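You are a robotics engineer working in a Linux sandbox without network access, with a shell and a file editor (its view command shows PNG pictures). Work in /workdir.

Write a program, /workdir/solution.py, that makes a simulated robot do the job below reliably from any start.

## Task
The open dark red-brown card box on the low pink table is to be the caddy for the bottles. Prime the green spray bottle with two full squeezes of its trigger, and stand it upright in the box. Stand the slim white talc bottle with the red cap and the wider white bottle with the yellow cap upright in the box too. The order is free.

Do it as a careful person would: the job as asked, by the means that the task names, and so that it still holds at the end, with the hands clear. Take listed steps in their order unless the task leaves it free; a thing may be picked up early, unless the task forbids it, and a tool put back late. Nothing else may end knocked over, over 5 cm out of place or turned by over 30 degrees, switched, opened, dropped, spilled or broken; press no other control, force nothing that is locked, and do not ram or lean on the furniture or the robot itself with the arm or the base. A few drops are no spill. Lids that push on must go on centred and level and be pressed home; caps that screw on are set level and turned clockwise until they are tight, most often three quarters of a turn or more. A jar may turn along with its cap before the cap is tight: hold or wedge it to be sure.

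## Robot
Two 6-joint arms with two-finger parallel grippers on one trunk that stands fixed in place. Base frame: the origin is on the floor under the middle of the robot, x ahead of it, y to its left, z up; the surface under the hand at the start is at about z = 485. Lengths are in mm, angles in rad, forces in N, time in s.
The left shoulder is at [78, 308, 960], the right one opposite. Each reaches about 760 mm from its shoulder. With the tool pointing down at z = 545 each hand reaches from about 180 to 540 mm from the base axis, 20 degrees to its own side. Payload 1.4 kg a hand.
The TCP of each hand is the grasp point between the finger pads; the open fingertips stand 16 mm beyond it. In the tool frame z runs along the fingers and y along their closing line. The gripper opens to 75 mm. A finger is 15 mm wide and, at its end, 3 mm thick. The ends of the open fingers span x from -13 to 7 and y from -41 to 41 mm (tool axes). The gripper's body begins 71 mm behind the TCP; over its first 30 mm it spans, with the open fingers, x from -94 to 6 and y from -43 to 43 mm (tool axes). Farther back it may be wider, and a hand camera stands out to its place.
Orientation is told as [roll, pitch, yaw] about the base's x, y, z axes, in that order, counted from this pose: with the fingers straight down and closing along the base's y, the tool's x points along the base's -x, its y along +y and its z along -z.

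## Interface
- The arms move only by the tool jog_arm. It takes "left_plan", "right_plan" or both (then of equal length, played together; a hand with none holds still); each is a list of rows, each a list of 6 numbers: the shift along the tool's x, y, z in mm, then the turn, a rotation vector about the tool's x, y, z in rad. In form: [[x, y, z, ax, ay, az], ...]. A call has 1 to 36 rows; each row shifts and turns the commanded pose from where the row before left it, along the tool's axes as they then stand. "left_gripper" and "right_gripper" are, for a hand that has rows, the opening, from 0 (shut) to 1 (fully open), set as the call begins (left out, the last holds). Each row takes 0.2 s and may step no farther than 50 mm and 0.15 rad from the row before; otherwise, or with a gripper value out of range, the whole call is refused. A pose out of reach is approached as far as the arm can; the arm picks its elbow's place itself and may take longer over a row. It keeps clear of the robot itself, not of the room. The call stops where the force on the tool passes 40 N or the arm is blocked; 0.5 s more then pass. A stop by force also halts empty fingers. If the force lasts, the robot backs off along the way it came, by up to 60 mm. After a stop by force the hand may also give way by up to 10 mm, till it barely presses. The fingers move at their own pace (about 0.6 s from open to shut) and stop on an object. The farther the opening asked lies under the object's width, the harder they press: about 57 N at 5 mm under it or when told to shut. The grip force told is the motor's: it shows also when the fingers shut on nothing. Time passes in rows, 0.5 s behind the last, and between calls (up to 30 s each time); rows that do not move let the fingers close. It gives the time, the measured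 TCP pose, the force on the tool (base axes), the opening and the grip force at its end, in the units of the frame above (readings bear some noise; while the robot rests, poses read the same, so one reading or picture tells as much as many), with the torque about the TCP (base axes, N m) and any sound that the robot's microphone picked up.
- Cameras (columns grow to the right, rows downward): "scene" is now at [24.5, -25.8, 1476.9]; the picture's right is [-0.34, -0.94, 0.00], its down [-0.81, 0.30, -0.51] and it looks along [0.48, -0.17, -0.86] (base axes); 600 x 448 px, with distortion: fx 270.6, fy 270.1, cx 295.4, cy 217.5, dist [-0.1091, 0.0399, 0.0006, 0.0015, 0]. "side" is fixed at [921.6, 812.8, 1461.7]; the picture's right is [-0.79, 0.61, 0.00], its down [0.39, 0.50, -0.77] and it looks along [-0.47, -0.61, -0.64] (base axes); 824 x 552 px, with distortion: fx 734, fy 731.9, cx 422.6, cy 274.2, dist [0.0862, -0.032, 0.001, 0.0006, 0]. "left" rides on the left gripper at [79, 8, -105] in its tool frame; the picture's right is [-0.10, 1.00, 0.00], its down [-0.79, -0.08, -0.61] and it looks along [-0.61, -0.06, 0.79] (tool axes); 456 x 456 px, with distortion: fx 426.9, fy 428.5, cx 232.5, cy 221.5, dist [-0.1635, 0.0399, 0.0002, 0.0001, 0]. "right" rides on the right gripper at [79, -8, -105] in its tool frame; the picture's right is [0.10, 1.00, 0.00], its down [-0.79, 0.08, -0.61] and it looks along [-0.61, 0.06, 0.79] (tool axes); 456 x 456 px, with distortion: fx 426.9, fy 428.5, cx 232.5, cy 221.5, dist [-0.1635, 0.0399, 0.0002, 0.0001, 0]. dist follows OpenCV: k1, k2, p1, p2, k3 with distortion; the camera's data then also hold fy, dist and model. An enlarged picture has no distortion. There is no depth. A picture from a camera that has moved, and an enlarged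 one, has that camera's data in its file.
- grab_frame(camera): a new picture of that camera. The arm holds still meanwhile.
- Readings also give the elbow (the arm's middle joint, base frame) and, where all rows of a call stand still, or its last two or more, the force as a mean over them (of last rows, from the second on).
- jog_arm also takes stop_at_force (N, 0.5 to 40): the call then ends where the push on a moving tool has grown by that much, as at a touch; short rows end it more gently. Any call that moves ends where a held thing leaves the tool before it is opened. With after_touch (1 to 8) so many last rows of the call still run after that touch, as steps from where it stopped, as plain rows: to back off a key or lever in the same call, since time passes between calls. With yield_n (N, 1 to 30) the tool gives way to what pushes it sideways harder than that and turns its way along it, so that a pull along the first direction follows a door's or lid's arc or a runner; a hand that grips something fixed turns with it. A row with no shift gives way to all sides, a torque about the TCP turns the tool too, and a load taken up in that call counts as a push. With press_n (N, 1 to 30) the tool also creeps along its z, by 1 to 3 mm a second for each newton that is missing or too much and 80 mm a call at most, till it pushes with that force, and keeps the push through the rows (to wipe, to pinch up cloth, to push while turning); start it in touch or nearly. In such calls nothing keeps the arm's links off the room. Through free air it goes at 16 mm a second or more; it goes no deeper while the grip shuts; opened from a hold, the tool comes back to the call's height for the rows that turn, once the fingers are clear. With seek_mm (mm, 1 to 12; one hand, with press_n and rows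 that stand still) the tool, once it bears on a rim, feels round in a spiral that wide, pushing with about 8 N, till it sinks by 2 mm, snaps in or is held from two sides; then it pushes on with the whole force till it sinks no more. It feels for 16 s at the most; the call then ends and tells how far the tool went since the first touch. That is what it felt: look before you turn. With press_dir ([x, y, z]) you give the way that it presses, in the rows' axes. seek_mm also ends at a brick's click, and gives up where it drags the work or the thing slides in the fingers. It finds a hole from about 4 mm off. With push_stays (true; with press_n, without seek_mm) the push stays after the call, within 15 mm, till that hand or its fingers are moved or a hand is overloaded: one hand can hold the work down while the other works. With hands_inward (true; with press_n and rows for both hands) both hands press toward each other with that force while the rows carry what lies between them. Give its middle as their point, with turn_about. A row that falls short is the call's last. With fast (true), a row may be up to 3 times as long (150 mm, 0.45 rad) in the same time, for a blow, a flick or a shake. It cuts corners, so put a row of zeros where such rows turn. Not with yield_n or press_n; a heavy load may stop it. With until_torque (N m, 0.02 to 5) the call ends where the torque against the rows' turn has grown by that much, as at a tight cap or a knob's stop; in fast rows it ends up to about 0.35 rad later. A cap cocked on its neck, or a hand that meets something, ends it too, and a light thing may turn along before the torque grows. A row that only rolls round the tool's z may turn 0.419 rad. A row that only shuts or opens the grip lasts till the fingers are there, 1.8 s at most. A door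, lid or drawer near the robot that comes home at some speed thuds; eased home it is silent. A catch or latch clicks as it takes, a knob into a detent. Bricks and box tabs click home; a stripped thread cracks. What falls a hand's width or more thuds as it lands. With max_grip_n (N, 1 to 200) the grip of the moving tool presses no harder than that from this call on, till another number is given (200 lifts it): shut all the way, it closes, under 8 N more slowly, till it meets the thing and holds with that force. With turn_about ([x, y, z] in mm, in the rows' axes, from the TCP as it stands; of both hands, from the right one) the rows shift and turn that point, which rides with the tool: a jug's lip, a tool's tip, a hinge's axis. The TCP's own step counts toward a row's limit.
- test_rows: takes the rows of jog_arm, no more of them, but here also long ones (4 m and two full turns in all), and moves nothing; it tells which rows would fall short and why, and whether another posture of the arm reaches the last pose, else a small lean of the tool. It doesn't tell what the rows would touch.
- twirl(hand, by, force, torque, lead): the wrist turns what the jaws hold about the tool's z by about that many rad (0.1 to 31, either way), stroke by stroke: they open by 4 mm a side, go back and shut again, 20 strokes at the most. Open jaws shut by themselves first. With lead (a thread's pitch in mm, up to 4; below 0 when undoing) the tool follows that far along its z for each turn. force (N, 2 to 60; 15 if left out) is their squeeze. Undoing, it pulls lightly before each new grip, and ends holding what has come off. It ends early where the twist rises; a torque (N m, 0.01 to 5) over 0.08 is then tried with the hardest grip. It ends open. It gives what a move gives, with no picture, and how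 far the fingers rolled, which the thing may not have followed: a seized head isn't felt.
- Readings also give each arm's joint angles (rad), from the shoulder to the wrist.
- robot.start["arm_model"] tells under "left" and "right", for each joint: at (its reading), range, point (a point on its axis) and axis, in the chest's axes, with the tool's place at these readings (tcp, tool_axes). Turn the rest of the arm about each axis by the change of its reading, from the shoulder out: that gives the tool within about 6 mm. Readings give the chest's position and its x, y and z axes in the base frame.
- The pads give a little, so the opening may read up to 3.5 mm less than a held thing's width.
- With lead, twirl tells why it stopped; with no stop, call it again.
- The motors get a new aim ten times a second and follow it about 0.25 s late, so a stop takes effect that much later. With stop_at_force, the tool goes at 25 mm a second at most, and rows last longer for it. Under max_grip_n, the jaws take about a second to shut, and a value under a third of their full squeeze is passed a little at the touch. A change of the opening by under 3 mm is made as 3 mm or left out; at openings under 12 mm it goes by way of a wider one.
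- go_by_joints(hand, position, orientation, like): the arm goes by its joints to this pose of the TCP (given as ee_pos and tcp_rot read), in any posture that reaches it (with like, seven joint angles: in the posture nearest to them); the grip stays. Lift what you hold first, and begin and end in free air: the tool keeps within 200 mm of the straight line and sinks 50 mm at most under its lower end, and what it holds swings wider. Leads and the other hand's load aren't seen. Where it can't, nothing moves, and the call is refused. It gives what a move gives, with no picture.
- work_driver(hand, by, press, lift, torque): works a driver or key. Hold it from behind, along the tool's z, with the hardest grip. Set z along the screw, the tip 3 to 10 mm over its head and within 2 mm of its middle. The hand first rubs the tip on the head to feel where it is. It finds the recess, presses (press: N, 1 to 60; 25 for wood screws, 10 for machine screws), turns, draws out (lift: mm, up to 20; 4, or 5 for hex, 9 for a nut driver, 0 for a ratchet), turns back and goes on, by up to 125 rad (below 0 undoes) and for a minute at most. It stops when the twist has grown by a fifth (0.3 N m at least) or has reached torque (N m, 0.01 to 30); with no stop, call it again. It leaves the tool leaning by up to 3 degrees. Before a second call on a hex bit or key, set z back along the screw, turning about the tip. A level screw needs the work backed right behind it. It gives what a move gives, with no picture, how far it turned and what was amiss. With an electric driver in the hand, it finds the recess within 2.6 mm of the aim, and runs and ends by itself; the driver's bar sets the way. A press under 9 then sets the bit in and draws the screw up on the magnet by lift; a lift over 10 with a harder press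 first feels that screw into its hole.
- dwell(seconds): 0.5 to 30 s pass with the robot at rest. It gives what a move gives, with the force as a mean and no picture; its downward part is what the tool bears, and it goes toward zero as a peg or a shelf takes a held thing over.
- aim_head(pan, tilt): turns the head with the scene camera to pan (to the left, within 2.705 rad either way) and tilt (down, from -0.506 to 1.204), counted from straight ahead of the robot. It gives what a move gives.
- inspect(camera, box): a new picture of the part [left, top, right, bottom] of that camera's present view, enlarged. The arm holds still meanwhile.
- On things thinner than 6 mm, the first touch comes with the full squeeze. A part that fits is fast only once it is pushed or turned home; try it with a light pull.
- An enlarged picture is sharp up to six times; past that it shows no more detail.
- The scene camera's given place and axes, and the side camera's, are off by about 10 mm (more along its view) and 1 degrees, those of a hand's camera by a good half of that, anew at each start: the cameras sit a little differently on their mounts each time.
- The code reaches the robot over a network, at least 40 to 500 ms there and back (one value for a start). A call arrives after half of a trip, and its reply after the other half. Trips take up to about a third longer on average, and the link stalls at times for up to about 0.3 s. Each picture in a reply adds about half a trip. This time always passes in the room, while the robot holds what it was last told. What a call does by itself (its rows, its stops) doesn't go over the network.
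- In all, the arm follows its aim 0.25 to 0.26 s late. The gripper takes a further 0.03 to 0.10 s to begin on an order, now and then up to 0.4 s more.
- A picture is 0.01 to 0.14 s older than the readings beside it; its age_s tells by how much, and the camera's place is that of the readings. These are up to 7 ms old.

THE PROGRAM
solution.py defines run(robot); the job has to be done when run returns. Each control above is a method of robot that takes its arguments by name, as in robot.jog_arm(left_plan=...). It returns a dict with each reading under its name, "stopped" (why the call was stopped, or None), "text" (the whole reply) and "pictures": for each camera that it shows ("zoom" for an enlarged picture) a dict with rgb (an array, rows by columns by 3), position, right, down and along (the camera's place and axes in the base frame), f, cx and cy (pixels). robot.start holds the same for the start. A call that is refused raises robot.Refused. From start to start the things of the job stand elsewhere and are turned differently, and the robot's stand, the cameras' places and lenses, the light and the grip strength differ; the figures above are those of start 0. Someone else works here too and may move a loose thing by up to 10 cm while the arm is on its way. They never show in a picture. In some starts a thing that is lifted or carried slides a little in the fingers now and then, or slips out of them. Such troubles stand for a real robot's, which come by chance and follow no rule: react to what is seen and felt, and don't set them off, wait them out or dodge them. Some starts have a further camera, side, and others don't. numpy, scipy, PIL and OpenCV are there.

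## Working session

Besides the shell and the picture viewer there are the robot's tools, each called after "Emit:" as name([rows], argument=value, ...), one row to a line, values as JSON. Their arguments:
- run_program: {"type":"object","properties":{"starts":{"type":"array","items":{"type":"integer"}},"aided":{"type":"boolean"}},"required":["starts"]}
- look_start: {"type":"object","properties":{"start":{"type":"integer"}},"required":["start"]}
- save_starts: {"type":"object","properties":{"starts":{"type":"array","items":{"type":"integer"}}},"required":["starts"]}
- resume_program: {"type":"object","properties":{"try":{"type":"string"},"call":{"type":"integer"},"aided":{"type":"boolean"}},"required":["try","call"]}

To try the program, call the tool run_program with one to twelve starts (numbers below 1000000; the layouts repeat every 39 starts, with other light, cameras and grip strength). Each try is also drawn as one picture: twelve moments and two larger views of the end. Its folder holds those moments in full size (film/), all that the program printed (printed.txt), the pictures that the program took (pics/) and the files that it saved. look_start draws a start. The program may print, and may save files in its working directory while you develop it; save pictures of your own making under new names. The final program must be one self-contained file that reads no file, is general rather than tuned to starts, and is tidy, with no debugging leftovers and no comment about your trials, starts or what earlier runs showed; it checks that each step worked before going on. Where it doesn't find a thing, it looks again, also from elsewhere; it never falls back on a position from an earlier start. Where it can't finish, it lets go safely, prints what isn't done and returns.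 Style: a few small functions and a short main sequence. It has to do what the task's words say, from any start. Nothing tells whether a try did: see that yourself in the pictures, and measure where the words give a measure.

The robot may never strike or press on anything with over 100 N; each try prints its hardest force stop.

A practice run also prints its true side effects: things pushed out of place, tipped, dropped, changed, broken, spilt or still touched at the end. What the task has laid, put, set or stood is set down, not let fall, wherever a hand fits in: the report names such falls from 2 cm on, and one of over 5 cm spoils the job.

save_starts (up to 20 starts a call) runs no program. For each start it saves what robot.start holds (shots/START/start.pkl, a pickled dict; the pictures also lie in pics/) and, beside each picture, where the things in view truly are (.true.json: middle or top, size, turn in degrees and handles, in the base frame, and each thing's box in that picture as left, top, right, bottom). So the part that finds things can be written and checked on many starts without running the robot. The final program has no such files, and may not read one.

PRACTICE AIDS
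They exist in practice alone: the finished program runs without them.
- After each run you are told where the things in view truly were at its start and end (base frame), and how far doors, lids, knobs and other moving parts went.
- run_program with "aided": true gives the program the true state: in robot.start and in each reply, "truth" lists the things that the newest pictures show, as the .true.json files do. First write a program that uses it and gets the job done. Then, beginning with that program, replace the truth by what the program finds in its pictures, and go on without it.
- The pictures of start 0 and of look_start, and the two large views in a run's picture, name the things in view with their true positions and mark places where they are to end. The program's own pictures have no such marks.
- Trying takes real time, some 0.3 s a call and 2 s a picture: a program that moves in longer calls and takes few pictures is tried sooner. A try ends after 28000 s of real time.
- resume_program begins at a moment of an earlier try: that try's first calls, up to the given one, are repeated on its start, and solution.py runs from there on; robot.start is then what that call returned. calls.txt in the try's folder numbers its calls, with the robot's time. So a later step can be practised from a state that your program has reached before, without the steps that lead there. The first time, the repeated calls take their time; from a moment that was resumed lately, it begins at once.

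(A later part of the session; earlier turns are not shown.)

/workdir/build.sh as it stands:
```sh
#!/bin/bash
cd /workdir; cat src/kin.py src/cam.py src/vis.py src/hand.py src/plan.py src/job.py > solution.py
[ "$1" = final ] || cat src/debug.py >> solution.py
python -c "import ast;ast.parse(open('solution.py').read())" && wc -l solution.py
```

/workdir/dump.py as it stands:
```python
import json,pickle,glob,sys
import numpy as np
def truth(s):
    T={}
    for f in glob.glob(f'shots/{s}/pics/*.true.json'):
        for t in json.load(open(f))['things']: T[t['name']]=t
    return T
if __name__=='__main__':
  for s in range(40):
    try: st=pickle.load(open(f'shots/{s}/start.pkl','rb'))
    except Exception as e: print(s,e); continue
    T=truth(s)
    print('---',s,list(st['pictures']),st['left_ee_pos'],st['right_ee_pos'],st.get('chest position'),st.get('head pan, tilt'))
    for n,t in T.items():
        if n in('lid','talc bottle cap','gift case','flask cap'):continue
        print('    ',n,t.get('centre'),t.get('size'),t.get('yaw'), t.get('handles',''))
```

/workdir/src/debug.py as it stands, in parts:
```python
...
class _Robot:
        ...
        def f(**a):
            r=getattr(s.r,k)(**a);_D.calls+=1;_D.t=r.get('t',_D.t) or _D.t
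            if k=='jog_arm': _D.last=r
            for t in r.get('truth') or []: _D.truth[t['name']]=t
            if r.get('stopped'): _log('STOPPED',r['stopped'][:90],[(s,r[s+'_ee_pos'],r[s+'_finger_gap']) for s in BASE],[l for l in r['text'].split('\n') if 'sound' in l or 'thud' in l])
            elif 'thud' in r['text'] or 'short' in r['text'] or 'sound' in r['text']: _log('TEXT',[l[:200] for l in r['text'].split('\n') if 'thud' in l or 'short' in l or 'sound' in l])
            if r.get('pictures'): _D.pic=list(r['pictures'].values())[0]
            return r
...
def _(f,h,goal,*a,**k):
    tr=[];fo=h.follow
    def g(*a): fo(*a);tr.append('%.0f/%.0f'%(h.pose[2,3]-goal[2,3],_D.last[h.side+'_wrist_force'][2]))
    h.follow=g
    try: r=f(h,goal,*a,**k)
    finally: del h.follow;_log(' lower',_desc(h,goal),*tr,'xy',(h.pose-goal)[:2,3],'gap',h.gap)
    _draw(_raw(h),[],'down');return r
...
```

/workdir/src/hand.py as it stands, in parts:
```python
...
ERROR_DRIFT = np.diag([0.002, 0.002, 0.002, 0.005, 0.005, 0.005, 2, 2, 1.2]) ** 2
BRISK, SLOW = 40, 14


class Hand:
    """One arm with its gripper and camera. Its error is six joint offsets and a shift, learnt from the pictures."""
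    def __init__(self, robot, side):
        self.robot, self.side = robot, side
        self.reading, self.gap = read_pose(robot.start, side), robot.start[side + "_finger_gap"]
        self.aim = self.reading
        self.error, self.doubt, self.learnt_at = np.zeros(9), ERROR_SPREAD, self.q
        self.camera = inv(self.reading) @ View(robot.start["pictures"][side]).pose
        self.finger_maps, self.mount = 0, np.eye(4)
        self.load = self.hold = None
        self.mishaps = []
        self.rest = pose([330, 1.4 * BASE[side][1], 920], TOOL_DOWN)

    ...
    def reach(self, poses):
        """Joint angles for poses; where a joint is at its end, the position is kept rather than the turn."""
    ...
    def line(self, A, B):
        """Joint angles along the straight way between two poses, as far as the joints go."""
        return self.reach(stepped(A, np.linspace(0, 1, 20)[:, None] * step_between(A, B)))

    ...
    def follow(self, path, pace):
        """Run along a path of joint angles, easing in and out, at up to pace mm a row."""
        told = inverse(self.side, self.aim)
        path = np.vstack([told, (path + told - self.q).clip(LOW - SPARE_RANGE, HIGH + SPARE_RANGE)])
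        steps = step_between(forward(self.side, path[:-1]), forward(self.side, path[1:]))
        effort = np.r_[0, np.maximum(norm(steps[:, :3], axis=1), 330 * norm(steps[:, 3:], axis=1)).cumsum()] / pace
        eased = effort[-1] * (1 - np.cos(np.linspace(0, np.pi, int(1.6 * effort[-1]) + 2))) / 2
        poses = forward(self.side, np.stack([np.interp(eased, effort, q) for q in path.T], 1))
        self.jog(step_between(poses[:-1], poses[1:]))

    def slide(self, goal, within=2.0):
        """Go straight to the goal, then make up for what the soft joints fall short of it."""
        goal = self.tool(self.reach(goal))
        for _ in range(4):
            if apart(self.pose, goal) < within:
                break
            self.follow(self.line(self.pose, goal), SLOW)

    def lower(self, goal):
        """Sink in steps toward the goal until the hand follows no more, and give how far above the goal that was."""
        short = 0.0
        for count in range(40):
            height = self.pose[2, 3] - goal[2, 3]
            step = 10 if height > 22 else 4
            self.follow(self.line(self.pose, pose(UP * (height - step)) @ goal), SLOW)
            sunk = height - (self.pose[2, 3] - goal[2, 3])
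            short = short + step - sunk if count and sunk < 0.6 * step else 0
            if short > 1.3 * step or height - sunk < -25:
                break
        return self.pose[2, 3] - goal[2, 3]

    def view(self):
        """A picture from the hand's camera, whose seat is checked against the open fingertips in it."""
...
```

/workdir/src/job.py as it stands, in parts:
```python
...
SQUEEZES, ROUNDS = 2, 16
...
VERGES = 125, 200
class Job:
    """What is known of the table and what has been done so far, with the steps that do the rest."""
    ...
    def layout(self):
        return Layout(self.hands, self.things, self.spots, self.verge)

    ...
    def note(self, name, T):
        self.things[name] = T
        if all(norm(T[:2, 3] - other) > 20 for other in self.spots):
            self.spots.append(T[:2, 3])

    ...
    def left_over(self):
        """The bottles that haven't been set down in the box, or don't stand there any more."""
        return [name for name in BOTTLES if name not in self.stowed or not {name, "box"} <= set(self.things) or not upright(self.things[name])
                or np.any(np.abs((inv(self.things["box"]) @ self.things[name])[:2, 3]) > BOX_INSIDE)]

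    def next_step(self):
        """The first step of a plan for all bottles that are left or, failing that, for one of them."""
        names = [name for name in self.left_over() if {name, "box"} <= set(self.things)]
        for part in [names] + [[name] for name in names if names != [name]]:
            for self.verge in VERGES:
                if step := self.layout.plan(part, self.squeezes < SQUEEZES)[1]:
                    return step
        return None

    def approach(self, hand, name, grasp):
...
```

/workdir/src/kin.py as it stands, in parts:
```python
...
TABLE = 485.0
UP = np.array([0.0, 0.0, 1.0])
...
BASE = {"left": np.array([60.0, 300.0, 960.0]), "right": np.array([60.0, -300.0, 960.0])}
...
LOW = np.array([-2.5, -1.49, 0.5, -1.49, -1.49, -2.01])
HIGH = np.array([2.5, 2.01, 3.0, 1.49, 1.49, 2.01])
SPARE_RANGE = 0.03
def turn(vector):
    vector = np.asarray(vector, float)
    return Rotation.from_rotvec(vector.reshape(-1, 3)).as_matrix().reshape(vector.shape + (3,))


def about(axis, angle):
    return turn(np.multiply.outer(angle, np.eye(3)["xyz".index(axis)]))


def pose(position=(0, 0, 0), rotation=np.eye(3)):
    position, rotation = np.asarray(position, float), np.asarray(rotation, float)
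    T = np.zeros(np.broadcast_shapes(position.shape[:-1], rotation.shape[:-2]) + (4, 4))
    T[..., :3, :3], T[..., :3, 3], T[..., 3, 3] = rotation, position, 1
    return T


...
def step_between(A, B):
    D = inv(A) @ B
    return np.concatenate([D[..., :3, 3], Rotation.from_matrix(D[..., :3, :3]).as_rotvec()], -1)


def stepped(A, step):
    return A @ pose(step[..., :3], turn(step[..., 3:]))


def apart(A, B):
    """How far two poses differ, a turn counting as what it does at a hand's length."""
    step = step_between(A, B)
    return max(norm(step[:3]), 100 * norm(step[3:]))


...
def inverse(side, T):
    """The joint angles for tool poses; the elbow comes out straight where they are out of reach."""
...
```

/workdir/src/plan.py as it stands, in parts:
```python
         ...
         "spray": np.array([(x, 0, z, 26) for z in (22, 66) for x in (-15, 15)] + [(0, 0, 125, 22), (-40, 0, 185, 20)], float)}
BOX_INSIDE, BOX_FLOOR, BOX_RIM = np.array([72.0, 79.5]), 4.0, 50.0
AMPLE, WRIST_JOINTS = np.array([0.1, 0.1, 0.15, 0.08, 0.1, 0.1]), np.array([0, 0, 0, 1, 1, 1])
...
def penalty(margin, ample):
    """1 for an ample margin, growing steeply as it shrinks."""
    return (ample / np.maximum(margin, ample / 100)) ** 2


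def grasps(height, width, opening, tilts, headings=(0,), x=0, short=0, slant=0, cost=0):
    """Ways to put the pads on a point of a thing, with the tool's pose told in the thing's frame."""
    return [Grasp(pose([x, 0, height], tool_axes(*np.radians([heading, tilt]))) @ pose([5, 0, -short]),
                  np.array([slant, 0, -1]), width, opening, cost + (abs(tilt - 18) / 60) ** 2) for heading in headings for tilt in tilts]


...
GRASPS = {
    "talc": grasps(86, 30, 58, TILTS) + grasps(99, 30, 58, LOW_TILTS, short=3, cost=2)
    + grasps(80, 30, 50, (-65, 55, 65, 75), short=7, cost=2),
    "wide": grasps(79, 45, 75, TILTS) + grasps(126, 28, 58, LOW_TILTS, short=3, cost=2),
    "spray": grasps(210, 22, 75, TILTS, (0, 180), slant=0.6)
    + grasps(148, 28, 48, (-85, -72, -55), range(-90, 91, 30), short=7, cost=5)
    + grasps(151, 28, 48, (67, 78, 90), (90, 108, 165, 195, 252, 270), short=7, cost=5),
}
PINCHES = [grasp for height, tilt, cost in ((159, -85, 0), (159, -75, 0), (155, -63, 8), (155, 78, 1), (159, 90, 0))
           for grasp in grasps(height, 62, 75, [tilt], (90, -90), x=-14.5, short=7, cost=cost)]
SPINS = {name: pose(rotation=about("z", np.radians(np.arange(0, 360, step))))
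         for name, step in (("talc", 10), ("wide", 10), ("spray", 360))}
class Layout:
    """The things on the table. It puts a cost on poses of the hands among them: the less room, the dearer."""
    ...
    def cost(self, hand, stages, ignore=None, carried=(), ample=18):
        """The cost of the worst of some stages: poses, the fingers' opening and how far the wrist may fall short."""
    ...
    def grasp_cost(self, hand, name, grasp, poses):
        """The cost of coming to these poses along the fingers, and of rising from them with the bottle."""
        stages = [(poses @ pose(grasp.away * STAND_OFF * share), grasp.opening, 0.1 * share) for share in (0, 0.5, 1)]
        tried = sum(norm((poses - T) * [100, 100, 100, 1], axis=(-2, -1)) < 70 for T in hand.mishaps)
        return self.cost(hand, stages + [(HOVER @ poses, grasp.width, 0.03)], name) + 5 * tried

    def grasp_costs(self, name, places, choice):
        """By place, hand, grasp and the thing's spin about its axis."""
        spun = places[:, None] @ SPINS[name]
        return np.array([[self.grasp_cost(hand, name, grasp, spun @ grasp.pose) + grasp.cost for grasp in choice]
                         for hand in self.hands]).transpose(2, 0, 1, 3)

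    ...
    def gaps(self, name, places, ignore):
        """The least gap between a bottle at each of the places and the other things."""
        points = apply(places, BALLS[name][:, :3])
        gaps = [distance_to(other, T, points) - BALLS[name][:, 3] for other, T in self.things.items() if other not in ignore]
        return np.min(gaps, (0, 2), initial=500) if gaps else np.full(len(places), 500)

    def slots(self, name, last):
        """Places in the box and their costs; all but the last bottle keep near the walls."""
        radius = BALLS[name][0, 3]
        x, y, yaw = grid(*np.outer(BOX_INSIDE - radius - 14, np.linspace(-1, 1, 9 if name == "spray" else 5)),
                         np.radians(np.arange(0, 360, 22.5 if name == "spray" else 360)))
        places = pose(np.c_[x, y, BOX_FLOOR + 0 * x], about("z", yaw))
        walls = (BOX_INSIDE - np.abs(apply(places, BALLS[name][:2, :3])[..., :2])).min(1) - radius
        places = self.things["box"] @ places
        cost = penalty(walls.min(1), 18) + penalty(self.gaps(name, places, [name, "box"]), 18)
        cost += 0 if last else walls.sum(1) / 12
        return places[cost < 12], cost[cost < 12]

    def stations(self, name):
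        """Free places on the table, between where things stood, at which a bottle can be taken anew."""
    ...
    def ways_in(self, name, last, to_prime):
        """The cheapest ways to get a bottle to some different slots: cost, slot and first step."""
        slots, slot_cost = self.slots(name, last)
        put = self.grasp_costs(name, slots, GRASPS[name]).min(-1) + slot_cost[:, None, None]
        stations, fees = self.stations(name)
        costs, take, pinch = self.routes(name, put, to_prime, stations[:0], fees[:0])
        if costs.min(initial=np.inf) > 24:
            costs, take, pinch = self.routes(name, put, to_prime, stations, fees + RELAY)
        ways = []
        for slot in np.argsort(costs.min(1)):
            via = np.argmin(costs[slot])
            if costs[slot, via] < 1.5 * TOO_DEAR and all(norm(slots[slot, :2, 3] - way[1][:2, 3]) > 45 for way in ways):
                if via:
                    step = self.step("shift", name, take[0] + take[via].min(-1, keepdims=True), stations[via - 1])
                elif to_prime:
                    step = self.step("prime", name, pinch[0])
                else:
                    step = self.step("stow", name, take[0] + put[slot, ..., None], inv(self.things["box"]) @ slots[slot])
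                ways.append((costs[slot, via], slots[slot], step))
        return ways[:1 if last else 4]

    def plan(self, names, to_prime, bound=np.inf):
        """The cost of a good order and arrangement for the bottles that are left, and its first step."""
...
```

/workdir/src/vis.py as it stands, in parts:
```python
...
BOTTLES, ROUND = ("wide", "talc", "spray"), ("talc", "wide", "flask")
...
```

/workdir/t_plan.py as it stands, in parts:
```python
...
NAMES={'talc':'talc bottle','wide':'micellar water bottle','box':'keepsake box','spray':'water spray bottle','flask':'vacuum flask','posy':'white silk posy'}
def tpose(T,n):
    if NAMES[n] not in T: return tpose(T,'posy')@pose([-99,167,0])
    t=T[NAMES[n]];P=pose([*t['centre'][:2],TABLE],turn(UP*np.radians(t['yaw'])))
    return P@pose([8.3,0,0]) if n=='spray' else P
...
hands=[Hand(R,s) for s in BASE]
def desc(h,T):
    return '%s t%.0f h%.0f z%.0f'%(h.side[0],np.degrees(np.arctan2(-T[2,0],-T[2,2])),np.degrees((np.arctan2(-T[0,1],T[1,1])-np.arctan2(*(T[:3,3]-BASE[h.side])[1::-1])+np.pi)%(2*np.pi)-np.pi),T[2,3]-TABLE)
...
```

```bash
cd /workdir; export OMP_NUM_THREADS=1; grep "STEP\|map" runs/014_start37/log.txt | cut -c1-250; cat > t_x.py <<'EOF'
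exec(open('t_plan.py').read().split("if __name__")[0])
import re
def load(run,s,upto=None):
    ls=open('runs/%03d_start%d/log.txt'%(run,s)).read().split('\n')[:upto]
    T=truth(s);things={n:tpose(T,n) for n in NAMES};spots=[]
    for l in ls:
        if ' map ' in l:
            for n,x,y in re.findall(r'\|(\w+) \[ *(-?[\d.]+) +(-?[\d.]+)\]',l): things[n][:2,3]=float(x),float(y);spots.append([float(x),float(y)])
        if m:=re.search(r'sight \d+ (\w).*E \[(.*?)\] \[(.*?)\]',l):
            hands[m[1]=='r'].error=np.r_[np.radians([float(x) for x in m[2].split()]),[float(x) for x in m[3].split()]]
    return things,spots
if __name__=='__main__':
  things,spots=load(14,37)
  for n in('talc','wide'): things[n][2,3]+=4
  for verge in (125,200):
    L=Layout(hands,things,spots,verge);Tt=things['spray'][None];ch=GRASPS['spray']
    take=L.grasp_costs('spray',Tt,ch)[0][...,0]
    for hi,gi in np.argwhere(take<60): print('take',desc(hands[hi],Tt[0]@ch[gi].pose),round(take[hi,gi]),end=';')
    pin=L.grasp_costs('spray',Tt,PINCHES)[0][...,0];print('pinch',pin.min())
    slots,c=L.slots('spray',True);print(len(slots),c);put=L.grasp_costs('spray',slots,ch).min(-1)+c[:,None,None];print('put',put.min((0,2),initial=1e9))
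    print([(inv(things['box'])@things[n])[:2,3] for n in('talc','wide')])
    st,c=L.stations('spray');print(len(st),'pinch there',L.grasp_costs('spray',st,PINCHES).min())
EOF
python t_x.py
```

```text
  19    46 map 3 |talc [317.  -0.] err [-15.  -25.2] |wide [386.  81.] err [-15.5 -23.8] |box [ 643. -137.] err [-14.6 -32.6] yaw -1 |flask [ 228. -151.] err [-15.4 -28.8] |spray [514. 137.] err [-13.3 -23.3] yaw -0 |posy [ 410. -198.] err [-21.1 -28
  19    46 STEP 25s shift talc l t30 h0 z84
  74   159 map 12 |wide [386.  81.] err [-15.4 -23.6] |box [ 641. -136.] err [-16.8 -32.3] yaw -0 |flask [ 228. -151.] err [-15.2 -28.8] |spray [514. 137.] err [-13.3 -23.3] yaw -0 |posy [ 410. -199.] err [-21.2 -28.6] |talc [502. -21.] err [-13.7 -2
  74   159 STEP 23s stow wide r t50 h-11 z124
 138   287 map 24 |box [ 641. -136.] err [-16.9 -32.1] yaw -0 |flask [ 228. -151.] err [-15.1 -28.7] |spray [514. 136.] err [-13.5 -23.6] yaw -0 |posy [ 409. -199.] err [-21.6 -29. ] |talc [503. -21.] err [-13.  -29.2] |wide [ 635. -157.] err [-10.  
 138   287 STEP 3s stow talc r t50 h-43 z82
 194   385 map 34 |box [ 641. -136.] err [-16.8 -32.4] yaw 0 |flask [ 228. -151.] err [-15.4 -28.8] |spray [513. 136.] err [-13.5 -23.5] yaw -1 |posy [ 409. -199.] err [-22.1 -29. ] |wide [ 635. -157.] err [ -9.9 -33.8] |talc [625. -81.] err [ -9.  -
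 194   385 STEP 2s None
take l t15 h6 z209 0;take l t30 h6 z208 0;take l t40 h6 z207 0;take l t50 h6 z206 1;take l t60 h6 z206 15;pinch 10002.17103523124
0 []
put [1.e+09 1.e+09]
[array([-24.4,  51.8]), array([ -2.6, -21.7])]
213 pinch there 2.336461452845209
take l t15 h6 z209 0;take l t30 h6 z208 0;take l t40 h6 z207 0;take l t50 h6 z206 0;take l t60 h6 z206 1;pinch 10002.17103523124
0 []
put [1.e+09 1.e+09]
[array([-24.4,  51.8]), array([ -2.6, -21.7])]
213 pinch there 2.082319844441403
```

```bash
cd /workdir; export OMP_NUM_THREADS=1; cp t_x.py t_load.py; cat > t_x.py <<'EOF'
exec(open('t_load.py').read().rsplit("if __name__",1)[0])
things,spots=load(14,37,8)
print(hands[0].error,hands[1].error,things['box'][:2,3])
L=Layout(hands,things,spots,200)
for n in BOTTLES:
    Tt=things[n][None];ch=GRASPS[n]
    take=L.grasp_costs(n,Tt,ch)[0].min(-1)
    slots,c=L.slots(n,True);put=L.grasp_costs(n,slots,ch).min(-1)+c[:,None,None]
    rel=(inv(things['box'])@slots)[:,:2,3].round()
    print(n,len(slots))
    xs=np.unique(rel[:,0]);ys=np.unique(rel[:,1])
    for y in ys[::-1]:
        o=''
        for x in xs:
            k=(rel==[x,y]).all(1)
            if k.any():
                p=put[k];a=np.unravel_index(p.argmin(),p.shape);o+=' %3.0f%s%-2d/%3.0f'%(min(p.min(),999),'lr'[a[1]],a[2],min((p+take).min(),999))
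            else: o+=' '*11
        print(o)
print(things['box'][:2,:2].round(2).tolist())
EOF
python t_x.py
```

```text
[ -0.   -0.   -0.   -0.   -0.1   0.  -16.3  -2.2   1.4] [ -0.   -0.    0.   -0.   -0.   -0.  -33.3 -23.9  -1. ] [ 643. -137.]
wide 25
   5r14/ 10   7r15/115  11r14/117 999r14/999  98r15/999
   6r15/ 11   6r14/111   8r15/116 284r14/389 999r5 /999
   7r14/ 12   5r14/ 11   8r14/114  10r15/ 94  26r15/999
   7r15/ 14   8r13/ 13   5r14/ 10   9r14/ 22  13r14/118
                                               6r14/112
   8r12/ 10   7r12/  9   6r13/ 11   5r13/ 10           
talc 25
   7r15/ 80             10r14/ 97 340r20/999 999r5 /999 999r5 /999
   7r18/ 81             12r15/101  63r14/150 745r14/832 999r5 /999
   9r19/ 83              8r14/ 95  13r14/101  82r10/649 999l5 /999
  13r15/ 36            347r14/434   5r14/ 93   9r14/ 96  85r19/207
 155r6 /155                        11r8 / 95                      
              9r12/ 13                         7r14/ 94  19r14/106
spray 952
              7l20/  8   3r19/999   4r20/999   4r20/999   4r20/999   4r20/999   9r20/999           
  11r55/999   4l21/ 12   5l21/999   5r20/999   5r20/999   6r20/999   6r20/999  13r20/999  21r43/999
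   7r19/999   3r19/999   2r19/999   3r21/999   4r20/999   6r20/999   8r52/999  10r46/999  15r49/999
   7r19/999   3r19/999   3r20/999   2r21/999   2r21/999   4r21/999   8r52/999  10r52/999  12r49/999
   7r18/999   7r19/999   3r20/999   3r21/999   2r21/999   2r21/999   4r21/999  11r52/999  12r49/999
  12r43/999   7r19/999   3r19/999   3r20/999   3r20/999   3r21/999   4r21/999   9r21/999  12r49/999
  22r43/999   7r19/999   3r19/999   3r19/999   3r20/999   3r20/999   5r20/999   8r21/999  12r49/999
  96r21/999   8r17/999   3r19/999   3r19/999   4r19/999   3r20/999   4r20/999  10r20/999  15r49/999
                         9r19/999                         8r20/999                                 
              7r17/999              7r19/999   7r19/999              7r20/999   7r20/999           
[[0.99, 0.16], [-0.16, 0.99]]
```

```bash
cd /workdir; cat > ed.py <<'EOF'
def sub(f,a,b,n=1):
    s=open(f).read(); assert s.count(a)>=1,(f,a); open(f,'w').write(s.replace(a,b) if n==0 else s.replace(a,b,n))
K,C,V,H,P,J,D=('src/%s.py'%n for n in('kin','cam','vis','hand','plan','job','debug'))
EOF
python - <<'EOF'
from ed import *
sub(H,'BRISK, SLOW = 40, 14\n','FRICTION = np.array([0.003, 0.01, 0.004, 0.004, 0.005, 0.004])\nBRISK, SLOW = 40, 14\n')
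sub(H,'        self.aim = self.reading\n','        self.aim, self.drag = self.reading, np.zeros(6)\n')
sub(H,'''        """Run along a path of joint angles, easing in and out, at up to pace mm a row."""
        told = inverse(self.side, self.aim)
        path = np.vstack([told, (path + told - self.q).clip(LOW - SPARE_RANGE, HIGH + SPARE_RANGE)])
''','''        """Run along a path of joint angles, the command leading by what the load and the joints' friction take up."""
        sag, commands = inverse(self.side, self.aim) - self.q - self.drag, []
        for q, change in zip(path, np.diff(path, axis=0, prepend=[self.q])):
            self.drag = (self.drag + 1.5 * change).clip(-FRICTION, FRICTION)
            commands.append(q + sag + self.drag)
        self.command(commands, pace)

    def relax(self):
        """Take the command back to where the arm is, so that it bears no load and won't spring up without one."""
        self.drag = np.zeros(6)
        self.command([self.q], SLOW / 2)

    def command(self, path, pace):
        """Tell the arm a path of joint angles, easing in and out, at up to pace mm a row."""
        path = np.vstack([inverse(self.side, self.aim), np.clip(path, LOW - SPARE_RANGE, HIGH + SPARE_RANGE)])
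''')
sub(H,'''        for _ in range(4):
            if apart(self.pose, goal) < within:
''','''        for count in range(6):
            if apart(self.pose, goal) < within + 0.6 * count:
''')
sub(H,'''                break
        return self.pose[2, 3] - goal[2, 3]
''','''                break
        self.relax()
        return self.pose[2, 3] - goal[2, 3]
''')
sub(H,'''        return self.reach(stepped(A, np.linspace(0, 1, 20)[:, None] * step_between(A, B)))''','''        return self.reach(stepped(A, np.linspace(0, 1, 20)[:, None] ** 1.3 * step_between(A, B)))''')
sub(H,''' ** 1.3 * step_between''',''' * step_between''')
sub(P,'''    + grasps(148, 28, 48, (-85, -72, -55), range(-90, 91, 30), short=7, cost=5)
    + grasps(151, 28, 48, (67, 78, 90), (90, 108, 165, 195, 252, 270), short=7, cost=5),
''','''    + grasps(148, 28, 58, (-85, -72, -55), (-40, -20, 0, 20, 40), short=7, cost=4)
    + grasps(151, 28, 58, (67, 78, 90), (162, 180, 198), short=7, cost=4)
    + grasps(148, 28, 48, (-85, -72, -55), (-90, -60, 60, 90), short=7, cost=7)
    + grasps(150, 28, 48, (67, 78, 90), (90, 108, 252, 270), short=7, cost=7),
''')
sub(P,'''        cost = penalty(walls.min(1), 18) + penalty(self.gaps(name, places, [name, "box"]), 18)
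        cost += 0 if last else walls.sum(1) / 12
        return places[cost < 12], cost[cost < 12]
''','''        cost = penalty(walls.min(1), 22) + penalty(self.gaps(name, places, [name, "box"]), 22)
        cost += 0 if last else (walls.sum(1) - 2 * WALL_GAP) / 3
        best = np.argsort(cost)[:min(400, (cost < 40).sum())]
        return places[best], cost[best]
''')
sub(P,'BOX_INSIDE - radius - 14,','BOX_INSIDE - radius - WALL_GAP,')
sub(P,'BOX_INSIDE, BOX_FLOOR, BOX_RIM = np.array([72.0, 79.5]), 4.0, 50.0','BOX_INSIDE, BOX_FLOOR, WALL_GAP = np.array([72.0, 79.5]), 4.0, 14.0')
sub(P,'if costs.min(initial=np.inf) > 24:','if costs.min(initial=np.inf) > (24 if last else 14):')
sub(J,'''        """The first step of a plan for all bottles that are left or, failing that, for one of them."""
        names = [name for name in self.left_over() if {name, "box"} <= set(self.things)]
        for part in [names] + [[name] for name in names if names != [name]]:
            for self.verge in VERGES:
                if step := self.layout.plan(part, self.squeezes < SQUEEZES)[1]:
                    return step
        return None
''','''        """The first step of a plan for the bottles that are left; if need be, one in the box is moved for them."""
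        known = [name for name in BOTTLES if {name, "box"} <= set(self.things)]
        names = [name for name in known if name in self.left_over()]
        for more in [[]] + [[name] for name in known if names and name not in names]:
            for self.verge in VERGES:
                if step := self.layout.plan(names + more, self.squeezes < SQUEEZES)[1]:
                    return step
        return None
''')
sub(D,'''    try: r=f(h,goal,*a,**k)
''','''    try: r=f(h,goal,*a,**k);tr.append('-> %.0f'%r)
''')
EOF
cat > t_plan.py <<'EOF'
import sys,time
exec(''.join(open(f'src/{n}.py').read() for n in('kin','cam','vis','hand','plan','job')))
import pickle
from dump import truth
np.set_printoptions(suppress=True,linewidth=200,precision=1)
NAMES={'talc':'talc bottle','wide':'micellar water bottle','box':'keepsake box','spray':'water spray bottle','flask':'vacuum flask','posy':'white silk posy'}
def tpose(T,n):
    if NAMES[n] not in T: return tpose(T,'posy')@pose([-99,167,0])
    t=T[NAMES[n]];P=pose([*t['centre'][:2],TABLE],turn(UP*np.radians(t['yaw'])))
    return P@pose([8.3,0,0]) if n=='spray' else P
class R: start=pickle.load(open('shots/0/start.pkl','rb'))
hands=[Hand(R,s) for s in BASE]
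def desc(h,T):
    return '%s t%.0f h%.0f z%.0f'%(h.side[0],np.degrees(np.arctan2(-T[2,0],-T[2,2])),np.degrees((np.arctan2(-T[0,1],T[1,1])-np.arctan2(*(T[:3,3]-BASE[h.side])[1::-1])+np.pi)%(2*np.pi)-np.pi),T[2,3]-TABLE)
def simulate(things,o,rng=None,stowed=(),squeezes=0,spots=None):
    j=Job(R);j.things=things;j.spots=spots or [t[:2,3].copy() for t in things.values()];j.stowed=set(stowed);j.squeezes=squeezes;t0=time.time()
    jit=lambda:np.eye(4) if rng is None else pose([*rng.normal(0,3,2),0],about('z',rng.normal(0,.04)))
    if rng is not None:
        for h in j.hands: h.error=rng.normal(0,1,9)*[.008,.008,.008,.035,.03,.035,12,12,3]
    for it in range(10):
        if not j.left_over(): break
        st=j.next_step()
        if st is None: o+=' FAIL';break
        g=st.grasp;c=j.layout.grasp_cost(st.hand,st.name,g,(things[st.name]@g.pose)[None])[0]
        o+=' |%s %s %s%s%s c%.0f'%(st.action,st.name[0],desc(st.hand,things[st.name]@g.pose)[:-4],{4:' neck',7:' NECK'}.get(int(g.cost-(0 if g.width!=28 else (abs(np.degrees(np.arctan2(-g.pose[2,0],-g.pose[2,2]))-18)/60)**2)+.01),'') if st.name=='spray' and g.width==28 else '',' V' if j.verge>130 else '',c)
        if st.action=='prime': j.squeezes=2
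        else:
            T=st.place if st.action=='shift' else things['box']@st.place
            o+='/%.0f'%j.layout.grasp_cost(st.hand,st.name,g,T@SPINS[st.name]@g.pose).min()
            things[st.name]=T@jit();j.note(st.name,things[st.name])
            if st.action=='stow': j.stowed.add(st.name)
    print(o,'%.0fs'%(time.time()-t0),flush=True)
if __name__=='__main__':
  for s in eval(sys.argv[1]):
    T=truth(s%39);simulate({n:tpose(T,n) for n in NAMES},'%2d'%s,np.random.default_rng(s))
EOF
./build.sh; export OMP_NUM_THREADS=1; (python t_plan.py "range(0,39,2)" > /tmp/p0.txt 2>&1 &) ; timeout 1500 python t_plan.py "range(1,39,2)" > /tmp/p1.txt 2>&1; sleep 30; cat /tmp/p0.txt /tmp/p1.txt | sort -n | cut -c1-250
```

```text
1251 solution.py
 0 |stow w r t-0 h-34 c0/1 |stow t r t15 h72 c1/1 |prime s r t78 h38  c1 |stow s r t15 h-52  c3/0 4s
 1 |stow t r t40 h51 c1/1 |stow w l t40 h-6 c0/2 |shift s l t-0 h53  c0/1 |prime s l t78 h60  c1 |stow s l t67 h60  NECK c1/1 66s
 2 |stow w r t30 h27 c0/1 |stow t l t50 h-38 c1/2 |shift s l t-15 h-42  c0/1 |shift s l t-0 h35  c0/0 |prime s r t78 h40  c1 |stow s r t15 h-52  c2/1 8s
 3 |stow w r t15 h-38 c0/1 |stow t r t15 h-92 c1/1 |shift s l t15 h43  c0/0 |prime s r t78 h45  c1 |stow s r t40 h-46  c2/0 7s
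 4 |stow w l t-0 h-46 c0/1 |stow t l t50 h-44 c1/2 |prime s l t-75 h-124  c6 |stow s l t-30 h-37  c0/1 4s
 5 |stow w r t30 h-27 c1/1 |stow t r t30 h-42 c0/2 |shift s r t60 h-12  c0/1 |prime s r t78 h-45  c1 |stow s r t60 h45  c1/1 6s
 6 |stow w r t15 h56 c1/1 |shift s r t15 h18  c0/0 |stow t r t15 h-96 c2/3 |prime s r t-75 h111  c1 |stow s r t15 h21  c0/2 17s
 7 |stow w r t30 h-20 c0/1 |stow t r t40 h-15 c0/1 |prime s l t78 h50  c0 |stow s l t67 h30  NECK c0/1 9s
 8 |shift t l t60 h-21 c4/0 |stow w r t50 h-39  c0/1 |stow t r t50 h-66 c1/1 |prime s l t78 h54  c1 |stow s r t67 h-2  NECK c0/1 28s
 9 |stow w r t30 h86 c1/1 |stow t l t40 h-87 c1/1 |shift s l t-0 h104  c1/0 |prime s r t-63 h-106  c2 |stow s r t-0 h-16  c1/1 59s
10 |stow w l t40 h-1 c0/1 |stow t l t40 h-1 c1/1 |prime s l t78 h30  c0 |stow s l t67 h29  NECK c0/1 4s
11 |stow w l t50 h-38 c0/1 |stow t l t40 h-27 c0/1 |shift s l t-15 h-63  c0/0 |prime s r t78 h36  c4 |stow s r t67 h37  NECK c0/1 23s
12 |stow t r t50 h-36 c0/3 |stow w r t40 h-0 c0/1 |shift s r t67 h30  neck c1/2 |prime s l t78 h-52  c1 |stow s r t15 h-27  c0/1 53s
13 |stow w r t30 h1 c1/1 |stow t l t50 h-80 c1/3 |shift s l t15 h45  c0/0 |prime s r t78 h49  c1 |stow s r t50 h-43  c1/0 8s
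14 |stow w r t40 h-5 c0/1 |stow t r t-15 h-27 c1/1 |shift s r t15 h-5  c1/0 |prime s l t78 h-11  c2 |stow s r t15 h10  c0/1 7s
15 |stow w l t30 h-5 c0/1 |stow t r t30 h-49 c1/1 |shift s l t-0 h68  c1/0 |prime s r t78 h39  c1 |stow s r t67 h37  NECK c0/1 20s
16 |stow w r t30 h71 c1/1 |stow t l t60 h-33 c3/1 |shift s r t-0 h-59  c1/1 |prime s l t78 h-34  c1 |stow s r t-0 h-22  c1/1 11s
17 |stow w r t40 h-76 c1/1 |stow t r t60 h-69 c1/7 |prime s r t78 h-13  c0 |stow s r t67 h-11  NECK c0/1 8s
18 |stow w l t40 h-56 c2/1 |stow t r t30 h22 c0/1 |shift s r t-30 h-121  c2/1 |prime s l t78 h66  c4 |stow s l t50 h-25  c0/0 15s
19 |stow w r t30 h-7 c1/1 |stow t r t40 h-77 c1/5 |shift s r t15 h71  c1/0 |prime s r t-63 h116  c2 |stow s r t40 h26  c1/1 18s
20 |stow w l t40 h-60 c0/1 |stow t l t65 h-27 c3/2 |prime s l t-63 h-75  c1 |stow s l t-15 h13  c13/1 86s
21 |stow w r t15 h-26 c0/1 |stow t l t50 h-30 c0/3 |shift s l t-0 h-33  c1/0 |prime s l t78 h60  c2 |stow s r t15 h80  c1/1 8s
22 |stow t r t50 h-66 c1/2 |stow w l t70 h53  c1/2 |shift s l t30 h45  c0/1 |prime s r t78 h-62  c9 |shift s l t30 h-80  c1/0 |stow s l t70 h20  c0/1 25s
23 |stow w r t-0 h10 c0/1 |stow t r t15 h95 c1/1 |shift s l t-0 h-20  c0/0 |prime s r t78 h48  c1 |stow s r t15 h-42  c1/0 9s
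24 |stow w r t30 h-52 c0/1 |stow t r t30 h25 c0/1 |shift s l t15 h-12  c1/0 |prime s r t78 h49  c9 |stow s r t40 h-43  c1/0 8s
25 |stow w l t40 h-17 c0/1 |stow t l t60 h-52 c1/2 |shift s l t15 h45  c0/0 |prime s l t78 h-57  c1 |stow s r t40 h-42  c1/1 8s
26 |stow w l t50 h-28 c0/1 |stow t l t55 h-38 c0/3 |shift s l t30 h75  c0/0 |prime s l t78 h-58  c1 |stow s l t60 h32  c1/1 14s
27 |stow w r t50 h34 c0/1 |stow t l t40 h-44 c0/2 |shift s r t50 h50  c0/0 |prime s l t78 h-56  c3 |stow s l t50 h36  c1/0 8s
28 |stow w l t40 h-25 c0/1 |stow t l t50 h-46 c0/2 |prime s l t78 h61  c1 |stow s l t67 h62  NECK c1/1 5s
29 |stow t l t40 h-37 c0/1 |stow w r t30 h-44 c0/2 |shift s l t67 h31  NECK c0/1 |prime s l t-63 h109  c1 |stow s l t-15 h20  c2/1 73s
30 |stow t r t15 h29 c0/1 |stow w r t30 h-25 c0/2 |shift s r t67 h32  NECK c3/0 |prime s l t78 h28  c2 |stow s r t30 h54  c1/0 71s
31 |stow w r t40 h82 c1/2 |stow t l t70 h-45 c1/5 |shift s l t67 h15  NECK c0/0 |shift s r t40 h25  c1/1 |prime s r t78 h-61  c1 |stow s r t40 h29  c1/1 74s
32 |stow w r t50 h8 c0/1 |stow t r t30 h100 c3/1 |prime s l t78 h23  c0 |shift s l t67 h22  NECK c0/0 |stow s r t30 h33  c1/1 53s
33 |stow w r t-0 h6 c0/1 |shift t l t50 h-48 c1/0 |stow t r t-0 h-0 c0/1 |shift s r t-15 h-112  c1/0 |prime s l t78 h-37  c1 |stow s r t-15 h-35  c0/2 19s
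34 |stow t r t30 h-90 c1/2 |stow w r t40 h11 c0/1 |shift s l t67 h21  NECK c0/0 |prime s r t78 h-58  c0 |stow s r t40 h32  c1/0 61s
35 |stow w r t30 h-45 c0/1 |stow t r t30 h-86 c1/1 |shift s r t40 h-24  c1/1 |prime s r t78 h-58  c3 |stow s r t30 h34  c0/0 6s
36 |stow w l t30 h-15 c0/1 |stow t l t50 h-71 c1/2 |shift s r t-15 h44  c1/1 |prime s l t78 h-57  c1 |stow s l t67 h-58  NECK c0/1 15s
37 |shift t l t30 h7 c0/0 |stow t r t50 h-35 c0/3 |shift s l t15 h3  c0/2 |stow w r t50 h-15  c1/7 |prime s l t78 h50  c0 |shift s l t15 h-40  c4/0 |stow s r t60 h-14  c0/2 52s
38 |stow w r t30 h-61 c1/1 |stow t r t30 h-51 c1/1 |prime s r t78 h41  c1 |stow s r t60 h-49  c1/1 3s
```

Emit:
run_program(starts=[10,28,12,37,31,17], aided=true)

```text
start 10: the program ran to its end; ended at 593 s after 376 calls; force stops 0; side effects: spray tipped; spray was dropped, not set down; water spray bottle was let fall 11 cm into its place; picture: runs/016_start10/film.png
truly, at the start (base frame, mm): water spray bottle trigger middle [629.0, 131.0, 665.0], turned to -0.0 degrees (shut 0.0, open 20.0); water spray bottle middle [621.0, 161.0, 597.0], turned 105.0 degrees; gift case top [600.0, -23.0, 489.0], turned -44.0 degrees; talc bottle middle [450.0, -44.0, 538.0], turned 118.0 degrees; micellar water bottle middle [433.0, 110.0, 551.0], turned -178.0 degrees; flask cap middle [287.0, -149.0, 703.0], turned 45.0 degrees; white silk posy middle [475.0, -196.0, 597.0], turned 45.0 degrees; vacuum flask middle [287.0, -149.0, 596.0], turned 45.0 degrees; lid middle [433.0, 110.0, 612.0], turned -178.0 degrees; talc bottle cap middle [450.0, -44.0, 585.0], turned 118.0 degrees; small vase middle [479.0, -200.0, 533.0], turned 45.0 degrees; bubble tissue box middle [321.0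, -369.0, 533.0], turned 42.0 degrees; keepsake box middle [600.0, -23.0, 510.0], turned -44.0 degrees
truly, at the end (base frame, mm): water spray bottle trigger middle [667.0, -116.0, 560.0], turned to -0.0 degrees (shut 0.0, open 20.0); water spray bottle middle [640.0, -49.0, 542.0], turned 48.0 degrees; gift case top [605.0, -23.0, 489.0], turned -47.0 degrees; talc bottle middle [613.0, 63.0, 542.0], turned 70.0 degrees; micellar water bottle middle [532.0, -27.0, 555.0], turned 178.0 degrees; flask cap middle [287.0, -149.0, 703.0], turned 45.0 degrees; white silk posy middle [475.0, -196.0, 597.0], turned 45.0 degrees; bubble tissue box middle [321.0, -369.0, 533.0], turned 42.0 degrees; vacuum flask middle [287.0, -149.0, 596.0], turned 45.0 degrees
truly, parts that move: water spray bottle trigger turns from 0 (shut) to 20 (open) degrees: -0 at the start, -0 to 20 on the way, -0 at the end
Trouble: there is no room to put the wide bottle down
Trouble: the left arm was stopped: stopped in row 1 (left hand): the arm was blocked; the commanded pose is now the measured one
Trouble: the spray bottle doesn't stand where it was put
Trouble: the left arm was stopped: stopped in row 11 (left hand): the held thing left the tool; the commanded pose is now the measured one
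Not done: the spray bottle hasn't been stood in the box.

start 28: the program ran to its end; ended at 533 s after 293 calls; force stops 0; side effects: talc bottle tipped; spray tipped; spray was dropped, not set down; water spray bottle was let fall 14 cm into its place; picture: runs/016_start28/film.png
truly, at the start (base frame, mm): water spray bottle trigger middle [558.0, 237.0, 665.0], turned to -0.0 degrees (shut 0.0, open 20.0); water spray bottle middle [582.0, 218.0, 597.0], turned -38.0 degrees; gift case top [644.0, 18.0, 489.0], turned 97.0 degrees; talc bottle middle [284.0, -67.0, 538.0], turned 56.0 degrees; micellar water bottle middle [366.0, 34.0, 551.0], turned 24.0 degrees; flask cap middle [230.0, -206.0, 703.0], turned 45.0 degrees; lid middle [366.0, 34.0, 612.0], turned 24.0 degrees; white silk posy middle [418.0, -253.0, 597.0], turned 45.0 degrees; talc bottle cap middle [284.0, -67.0, 585.0], turned 56.0 degrees; vacuum flask middle [230.0, -206.0, 596.0], turned 45.0 degrees; small vase middle [422.0, -257.0, 533.0], turned 45.0 degrees; keepsake box middle [644.0, 18.0, 510.0], turned 97.0 degrees
truly, at the end (base frame, mm): water spray bottle trigger middle [584.0, -1.0, 544.0], turned to -0.0 degrees (shut 0.0, open 20.0); water spray bottle middle [512.0, -17.0, 531.0], turned -102.0 degrees; gift case top [656.0, 20.0, 489.0], turned 99.0 degrees; talc bottle middle [677.0, 8.0, 504.0], turned 52.0 degrees; micellar water bottle middle [697.0, 57.0, 555.0], turned 66.0 degrees; flask cap middle [230.0, -206.0, 703.0], turned 45.0 degrees; white silk posy middle [418.0, -253.0, 597.0], turned 45.0 degrees; bubble tissue box middle [264.0, -426.0, 533.0], turned 42.0 degrees; vacuum flask middle [230.0, -206.0, 596.0],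 turned 45.0 degrees; small vase middle [422.0, -257.0, 533.0], turned 45.0 degrees
truly, parts that move: water spray bottle trigger turns from 0 (shut) to 20 (open) degrees: -0 at the start, -0 to 20 on the way, -0 at the end; desk lamp switch slides from 0 (shut) to 2 (open) mm: -0 at the start, -0 to -0 on the way, -0 at the end
Trouble: the left arm was stopped: stopped in row 6 (left hand): the held thing left the tool; the commanded pose is now the measured one
Not done: the spray bottle hasn't been stood in the box.

start 12: the program ran to its end; ended at 529 s after 265 calls; force stops 0; side effects: none; picture: runs/016_start12/film.png
truly, at the start (base frame, mm): water spray bottle trigger middle [590.0, 195.0, 665.0], turned to -0.0 degrees (shut 0.0, open 20.0); water spray bottle middle [589.0, 164.0, 597.0], turned -92.0 degrees; gift case top [626.0, -143.0, 489.0], turned 147.0 degrees; talc bottle middle [511.0, -48.0, 538.0], turned 33.0 degrees; micellar water bottle middle [495.0, 71.0, 551.0], turned -170.0 degrees; flask cap middle [281.0, -210.0, 703.0], turned 45.0 degrees; white silk posy middle [469.0, -258.0, 597.0], turned 45.0 degrees; vacuum flask middle [281.0, -210.0, 596.0], turned 45.0 degrees; talc bottle cap middle [511.0, -48.0, 585.0], turned 33.0 degrees; lid middle [495.0, 71.0, 612.0], turned -170.0 degrees; small vase middle [473.0, -261.0, 533.0], turned 45.0 degrees; bubble tissue box middle [315.0, -431.0, 533.0], turned 42.0 degrees; keepsake box middle [626.0, -143.0, 510.0], turned 147.0 degrees
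truly, at the end (base frame, mm): water spray bottle trigger middle [647.0, -170.0, 669.0], turned to -0.0 degrees (shut 0.0, open 20.0); water spray bottle middle [620.0, -154.0, 601.0], turned 149.0 degrees; gift case top [627.0, -143.0, 489.0], turned 147.0 degrees; talc bottle middle [624.0, -78.0, 542.0], turned 31.0 degrees; micellar water bottle middle [687.0, -123.0, 555.0], turned 155.0 degrees; flask cap middle [281.0, -210.0, 703.0], turned 45.0 degrees; white silk posy middle [469.0, -258.0, 597.0], turned 45.0 degrees; bubble tissue box middle [315.0, -431.0, 533.0], turned 42.0 degrees; vacuum flask middle [281.0, -210.0, 596.0], turned 45.0 degrees; small vase middle [473.0, -261.0, 533.0], turned 45.0 degrees
truly, parts that move: water spray bottle trigger turns from 0 (shut) to 20 (open) degrees: -0 at the start, -0 to 20 on the way, -0 at the end

start 37: the program ran to its end; ended at 728 s after 401 calls; force stops 0; side effects: none; picture: runs/016_start37/film.png
truly, at the start (base frame, mm): water spray bottle trigger middle [489.0, 170.0, 665.0], turned to -0.0 degrees (shut 0.0, open 20.0); water spray bottle middle [519.0, 162.0, 597.0], turned -14.0 degrees; gift case top [658.0, -104.0, 489.0], turned -9.0 degrees; talc bottle middle [332.0, 25.0, 538.0], turned 142.0 degrees; micellar water bottle middle [401.0, 105.0, 551.0], turned 45.0 degrees; flask cap middle [243.0, -122.0, 703.0], turned 45.0 degrees; white silk posy middle [431.0, -170.0, 597.0], turned 45.0 degrees; lid middle [401.0, 105.0, 612.0], turned 45.0 degrees; vacuum flask middle [243.0, -122.0, 596.0], turned 45.0 degrees; small vase middle [435.0, -173.0, 533.0], turned 45.0 degrees; talc bottle cap middle [332.0, 25.0, 585.0], turned 142.0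 degrees; bubble tissue box middle [276.0, -343.0, 533.0], turned 42.0 degrees; keepsake box middle [658.0, -104.0, 510.0], turned -9.0 degrees
truly, at the end (base frame, mm): water spray bottle trigger middle [642.0, -99.0, 669.0], turned to -0.0 degrees (shut 0.0, open 20.0); water spray bottle middle [669.0, -115.0, 601.0], turned -31.0 degrees; gift case top [658.0, -104.0, 489.0], turned -9.0 degrees; talc bottle middle [634.0, -49.0, 542.0], turned 143.0 degrees; micellar water bottle middle [625.0, -149.0, 555.0], turned -15.0 degrees; flask cap middle [242.0, -123.0, 703.0], turned 45.0 degrees; white silk posy middle [431.0, -170.0, 597.0], turned 45.0 degrees; bubble tissue box middle [276.0, -343.0, 533.0], turned 42.0 degrees
truly, parts that move: water spray bottle trigger turns from 0 (shut) to 20 (open) degrees: -0 at the start, -0 to 20 on the way, -0 at the end
Trouble: the right arm was stopped: stopped in row 8 (right hand): the arm was blocked; the commanded pose is now the measured one

start 31: the program ran to its end; ended at 646 s after 300 calls; force stops 0; side effects: none; picture: runs/016_start31/film.png
truly, at the start (base frame, mm): water spray bottle trigger middle [622.0, 71.0, 665.0], turned to -0.0 degrees (shut 0.0, open 20.0); water spray bottle middle [624.0, 102.0, 597.0], turned 86.0 degrees; gift case top [626.0, -185.0, 489.0], turned -100.0 degrees; talc bottle middle [245.0, -134.0, 538.0], turned 58.0 degrees; micellar water bottle middle [341.0, 41.0, 551.0], turned 82.0 degrees; white silk posy middle [392.0, -251.0, 597.0], turned 45.0 degrees; flask cap middle [204.0, -204.0, 703.0], turned 45.0 degrees; small vase middle [396.0, -255.0, 533.0], turned 45.0 degrees; talc bottle cap middle [245.0, -134.0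, 585.0], turned 58.0 degrees; vacuum flask middle [204.0, -204.0, 596.0], turned 45.0 degrees; bubble tissue box middle [237.0, -424.0, 533.0], turned 42.0 degrees; keepsake box middle [626.0, -185.0, 510.0], turned -100.0 degrees; lid middle [341.0, 41.0, 612.0], turned 82.0 degrees
truly, at the end (base frame, mm): water spray bottle trigger middle [612.0, -199.0, 669.0], turned to -0.0 degrees (shut 0.0, open 20.0); water spray bottle middle [639.0, -215.0, 601.0], turned -30.0 degrees; gift case top [626.0, -185.0, 489.0], turned -100.0 degrees; talc bottle middle [573.0, -222.0, 542.0], turned 91.0 degrees; micellar water bottle middle [600.0, -145.0, 555.0], turned 4.0 degrees; flask cap middle [204.0, -204.0, 703.0], turned 45.0 degrees; white silk posy middle [392.0, -251.0, 597.0], turned 45.0 degrees; bubble tissue box middle [237.0, -424.0, 533.0], turned 42.0 degrees; vacuum flask middle [204.0, -204.0, 596.0], turned 45.0 degrees; small vase middle [396.0, -255.0, 533.0], turned 45.0 degrees
truly, parts that move: water spray bottle trigger turns from 0 (shut) to 20 (open) degrees: -0 at the start, -0 to 20 on the way, -0 at the end
Trouble: the left arm was stopped: stopped in row 2 (left hand): the arm was blocked; the commanded pose is now the measured one

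start 17: the program ran to its end; ended at 642 s after 401 calls; force stops 0; side effects: none; picture: runs/016_start17/film.png
truly, at the start (base frame, mm): water spray bottle trigger middle [624.0, 86.0, 665.0], turned to -0.0 degrees (shut 0.0, open 20.0); water spray bottle middle [634.0, 57.0, 597.0], turned -70.0 degrees; gift case top [680.0, -151.0, 489.0], turned -43.0 degrees; talc bottle middle [438.0, -49.0, 538.0], turned 55.0 degrees; micellar water bottle middle [400.0, 18.0, 551.0], turned -42.0 degrees; white silk posy middle [419.0, -279.0, 597.0], turned 45.0 degrees; lid middle [400.0, 18.0, 612.0], turned -42.0 degrees; flask cap middle [231.0, -231.0, 703.0], turned 45.0 degrees; talc bottle cap middle [438.0, -49.0, 585.0], turned 55.0 degrees; small vase middle [424.0, -282.0, 533.0], turned 45.0 degrees; vacuum flask middle [231.0, -231.0, 596.0], turned 45.0 degrees; bubble tissue box middle [265.0, -452.0, 533.0], turned 42.0 degrees; keepsake box middle [680.0, -151.0, 510.0], turned -43.0 degrees
truly, at the end (base frame, mm): water spray bottle trigger middle [722.0, -123.0, 669.0], turned to -0.0 degrees (shut 0.0, open 20.0); water spray bottle middle [692.0, -117.0, 601.0], turned 170.0 degrees; gift case top [680.0, -151.0, 489.0], turned -43.0 degrees; talc bottle middle [611.0, -146.0, 542.0], turned 20.0 degrees; micellar water bottle middle [690.0, -205.0, 555.0], turned -121.0 degrees; flask cap middle [231.0, -231.0, 703.0], turned 45.0 degrees; white silk posy middle [419.0, -279.0, 597.0], turned 45.0 degrees; bubble tissue box middle [265.0, -452.0, 533.0], turned 42.0 degrees; vacuum flask middle [231.0, -231.0, 596.0], turned 45.0 degrees; small vase middle [424.0, -282.0, 533.0], turned 45.0 degrees
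truly, parts that move: water spray bottle trigger turns from 0 (shut) to 20 (open) degrees: -0 at the start, -0 to 20 on the way, -0 at the end; desk lamp switch slides from 0 (shut) to 2 (open) mm: -0 at the start, -0 to -0 on the way, -0 at the end
Trouble: the right arm was stopped: stopped in row 9 (right hand): the arm was blocked; the commanded pose is now the measured one
Trouble: the right hand doesn't get where it should
Trouble: the right hand doesn't get where it should
Trouble: the right arm was stopped: stopped in row 9 (right hand): the arm was blocked; the commanded pose is now the measured one
Trouble: the right arm was stopped: stopped in row 2 (right hand): the arm was blocked; the commanded pose is now the measured one
```

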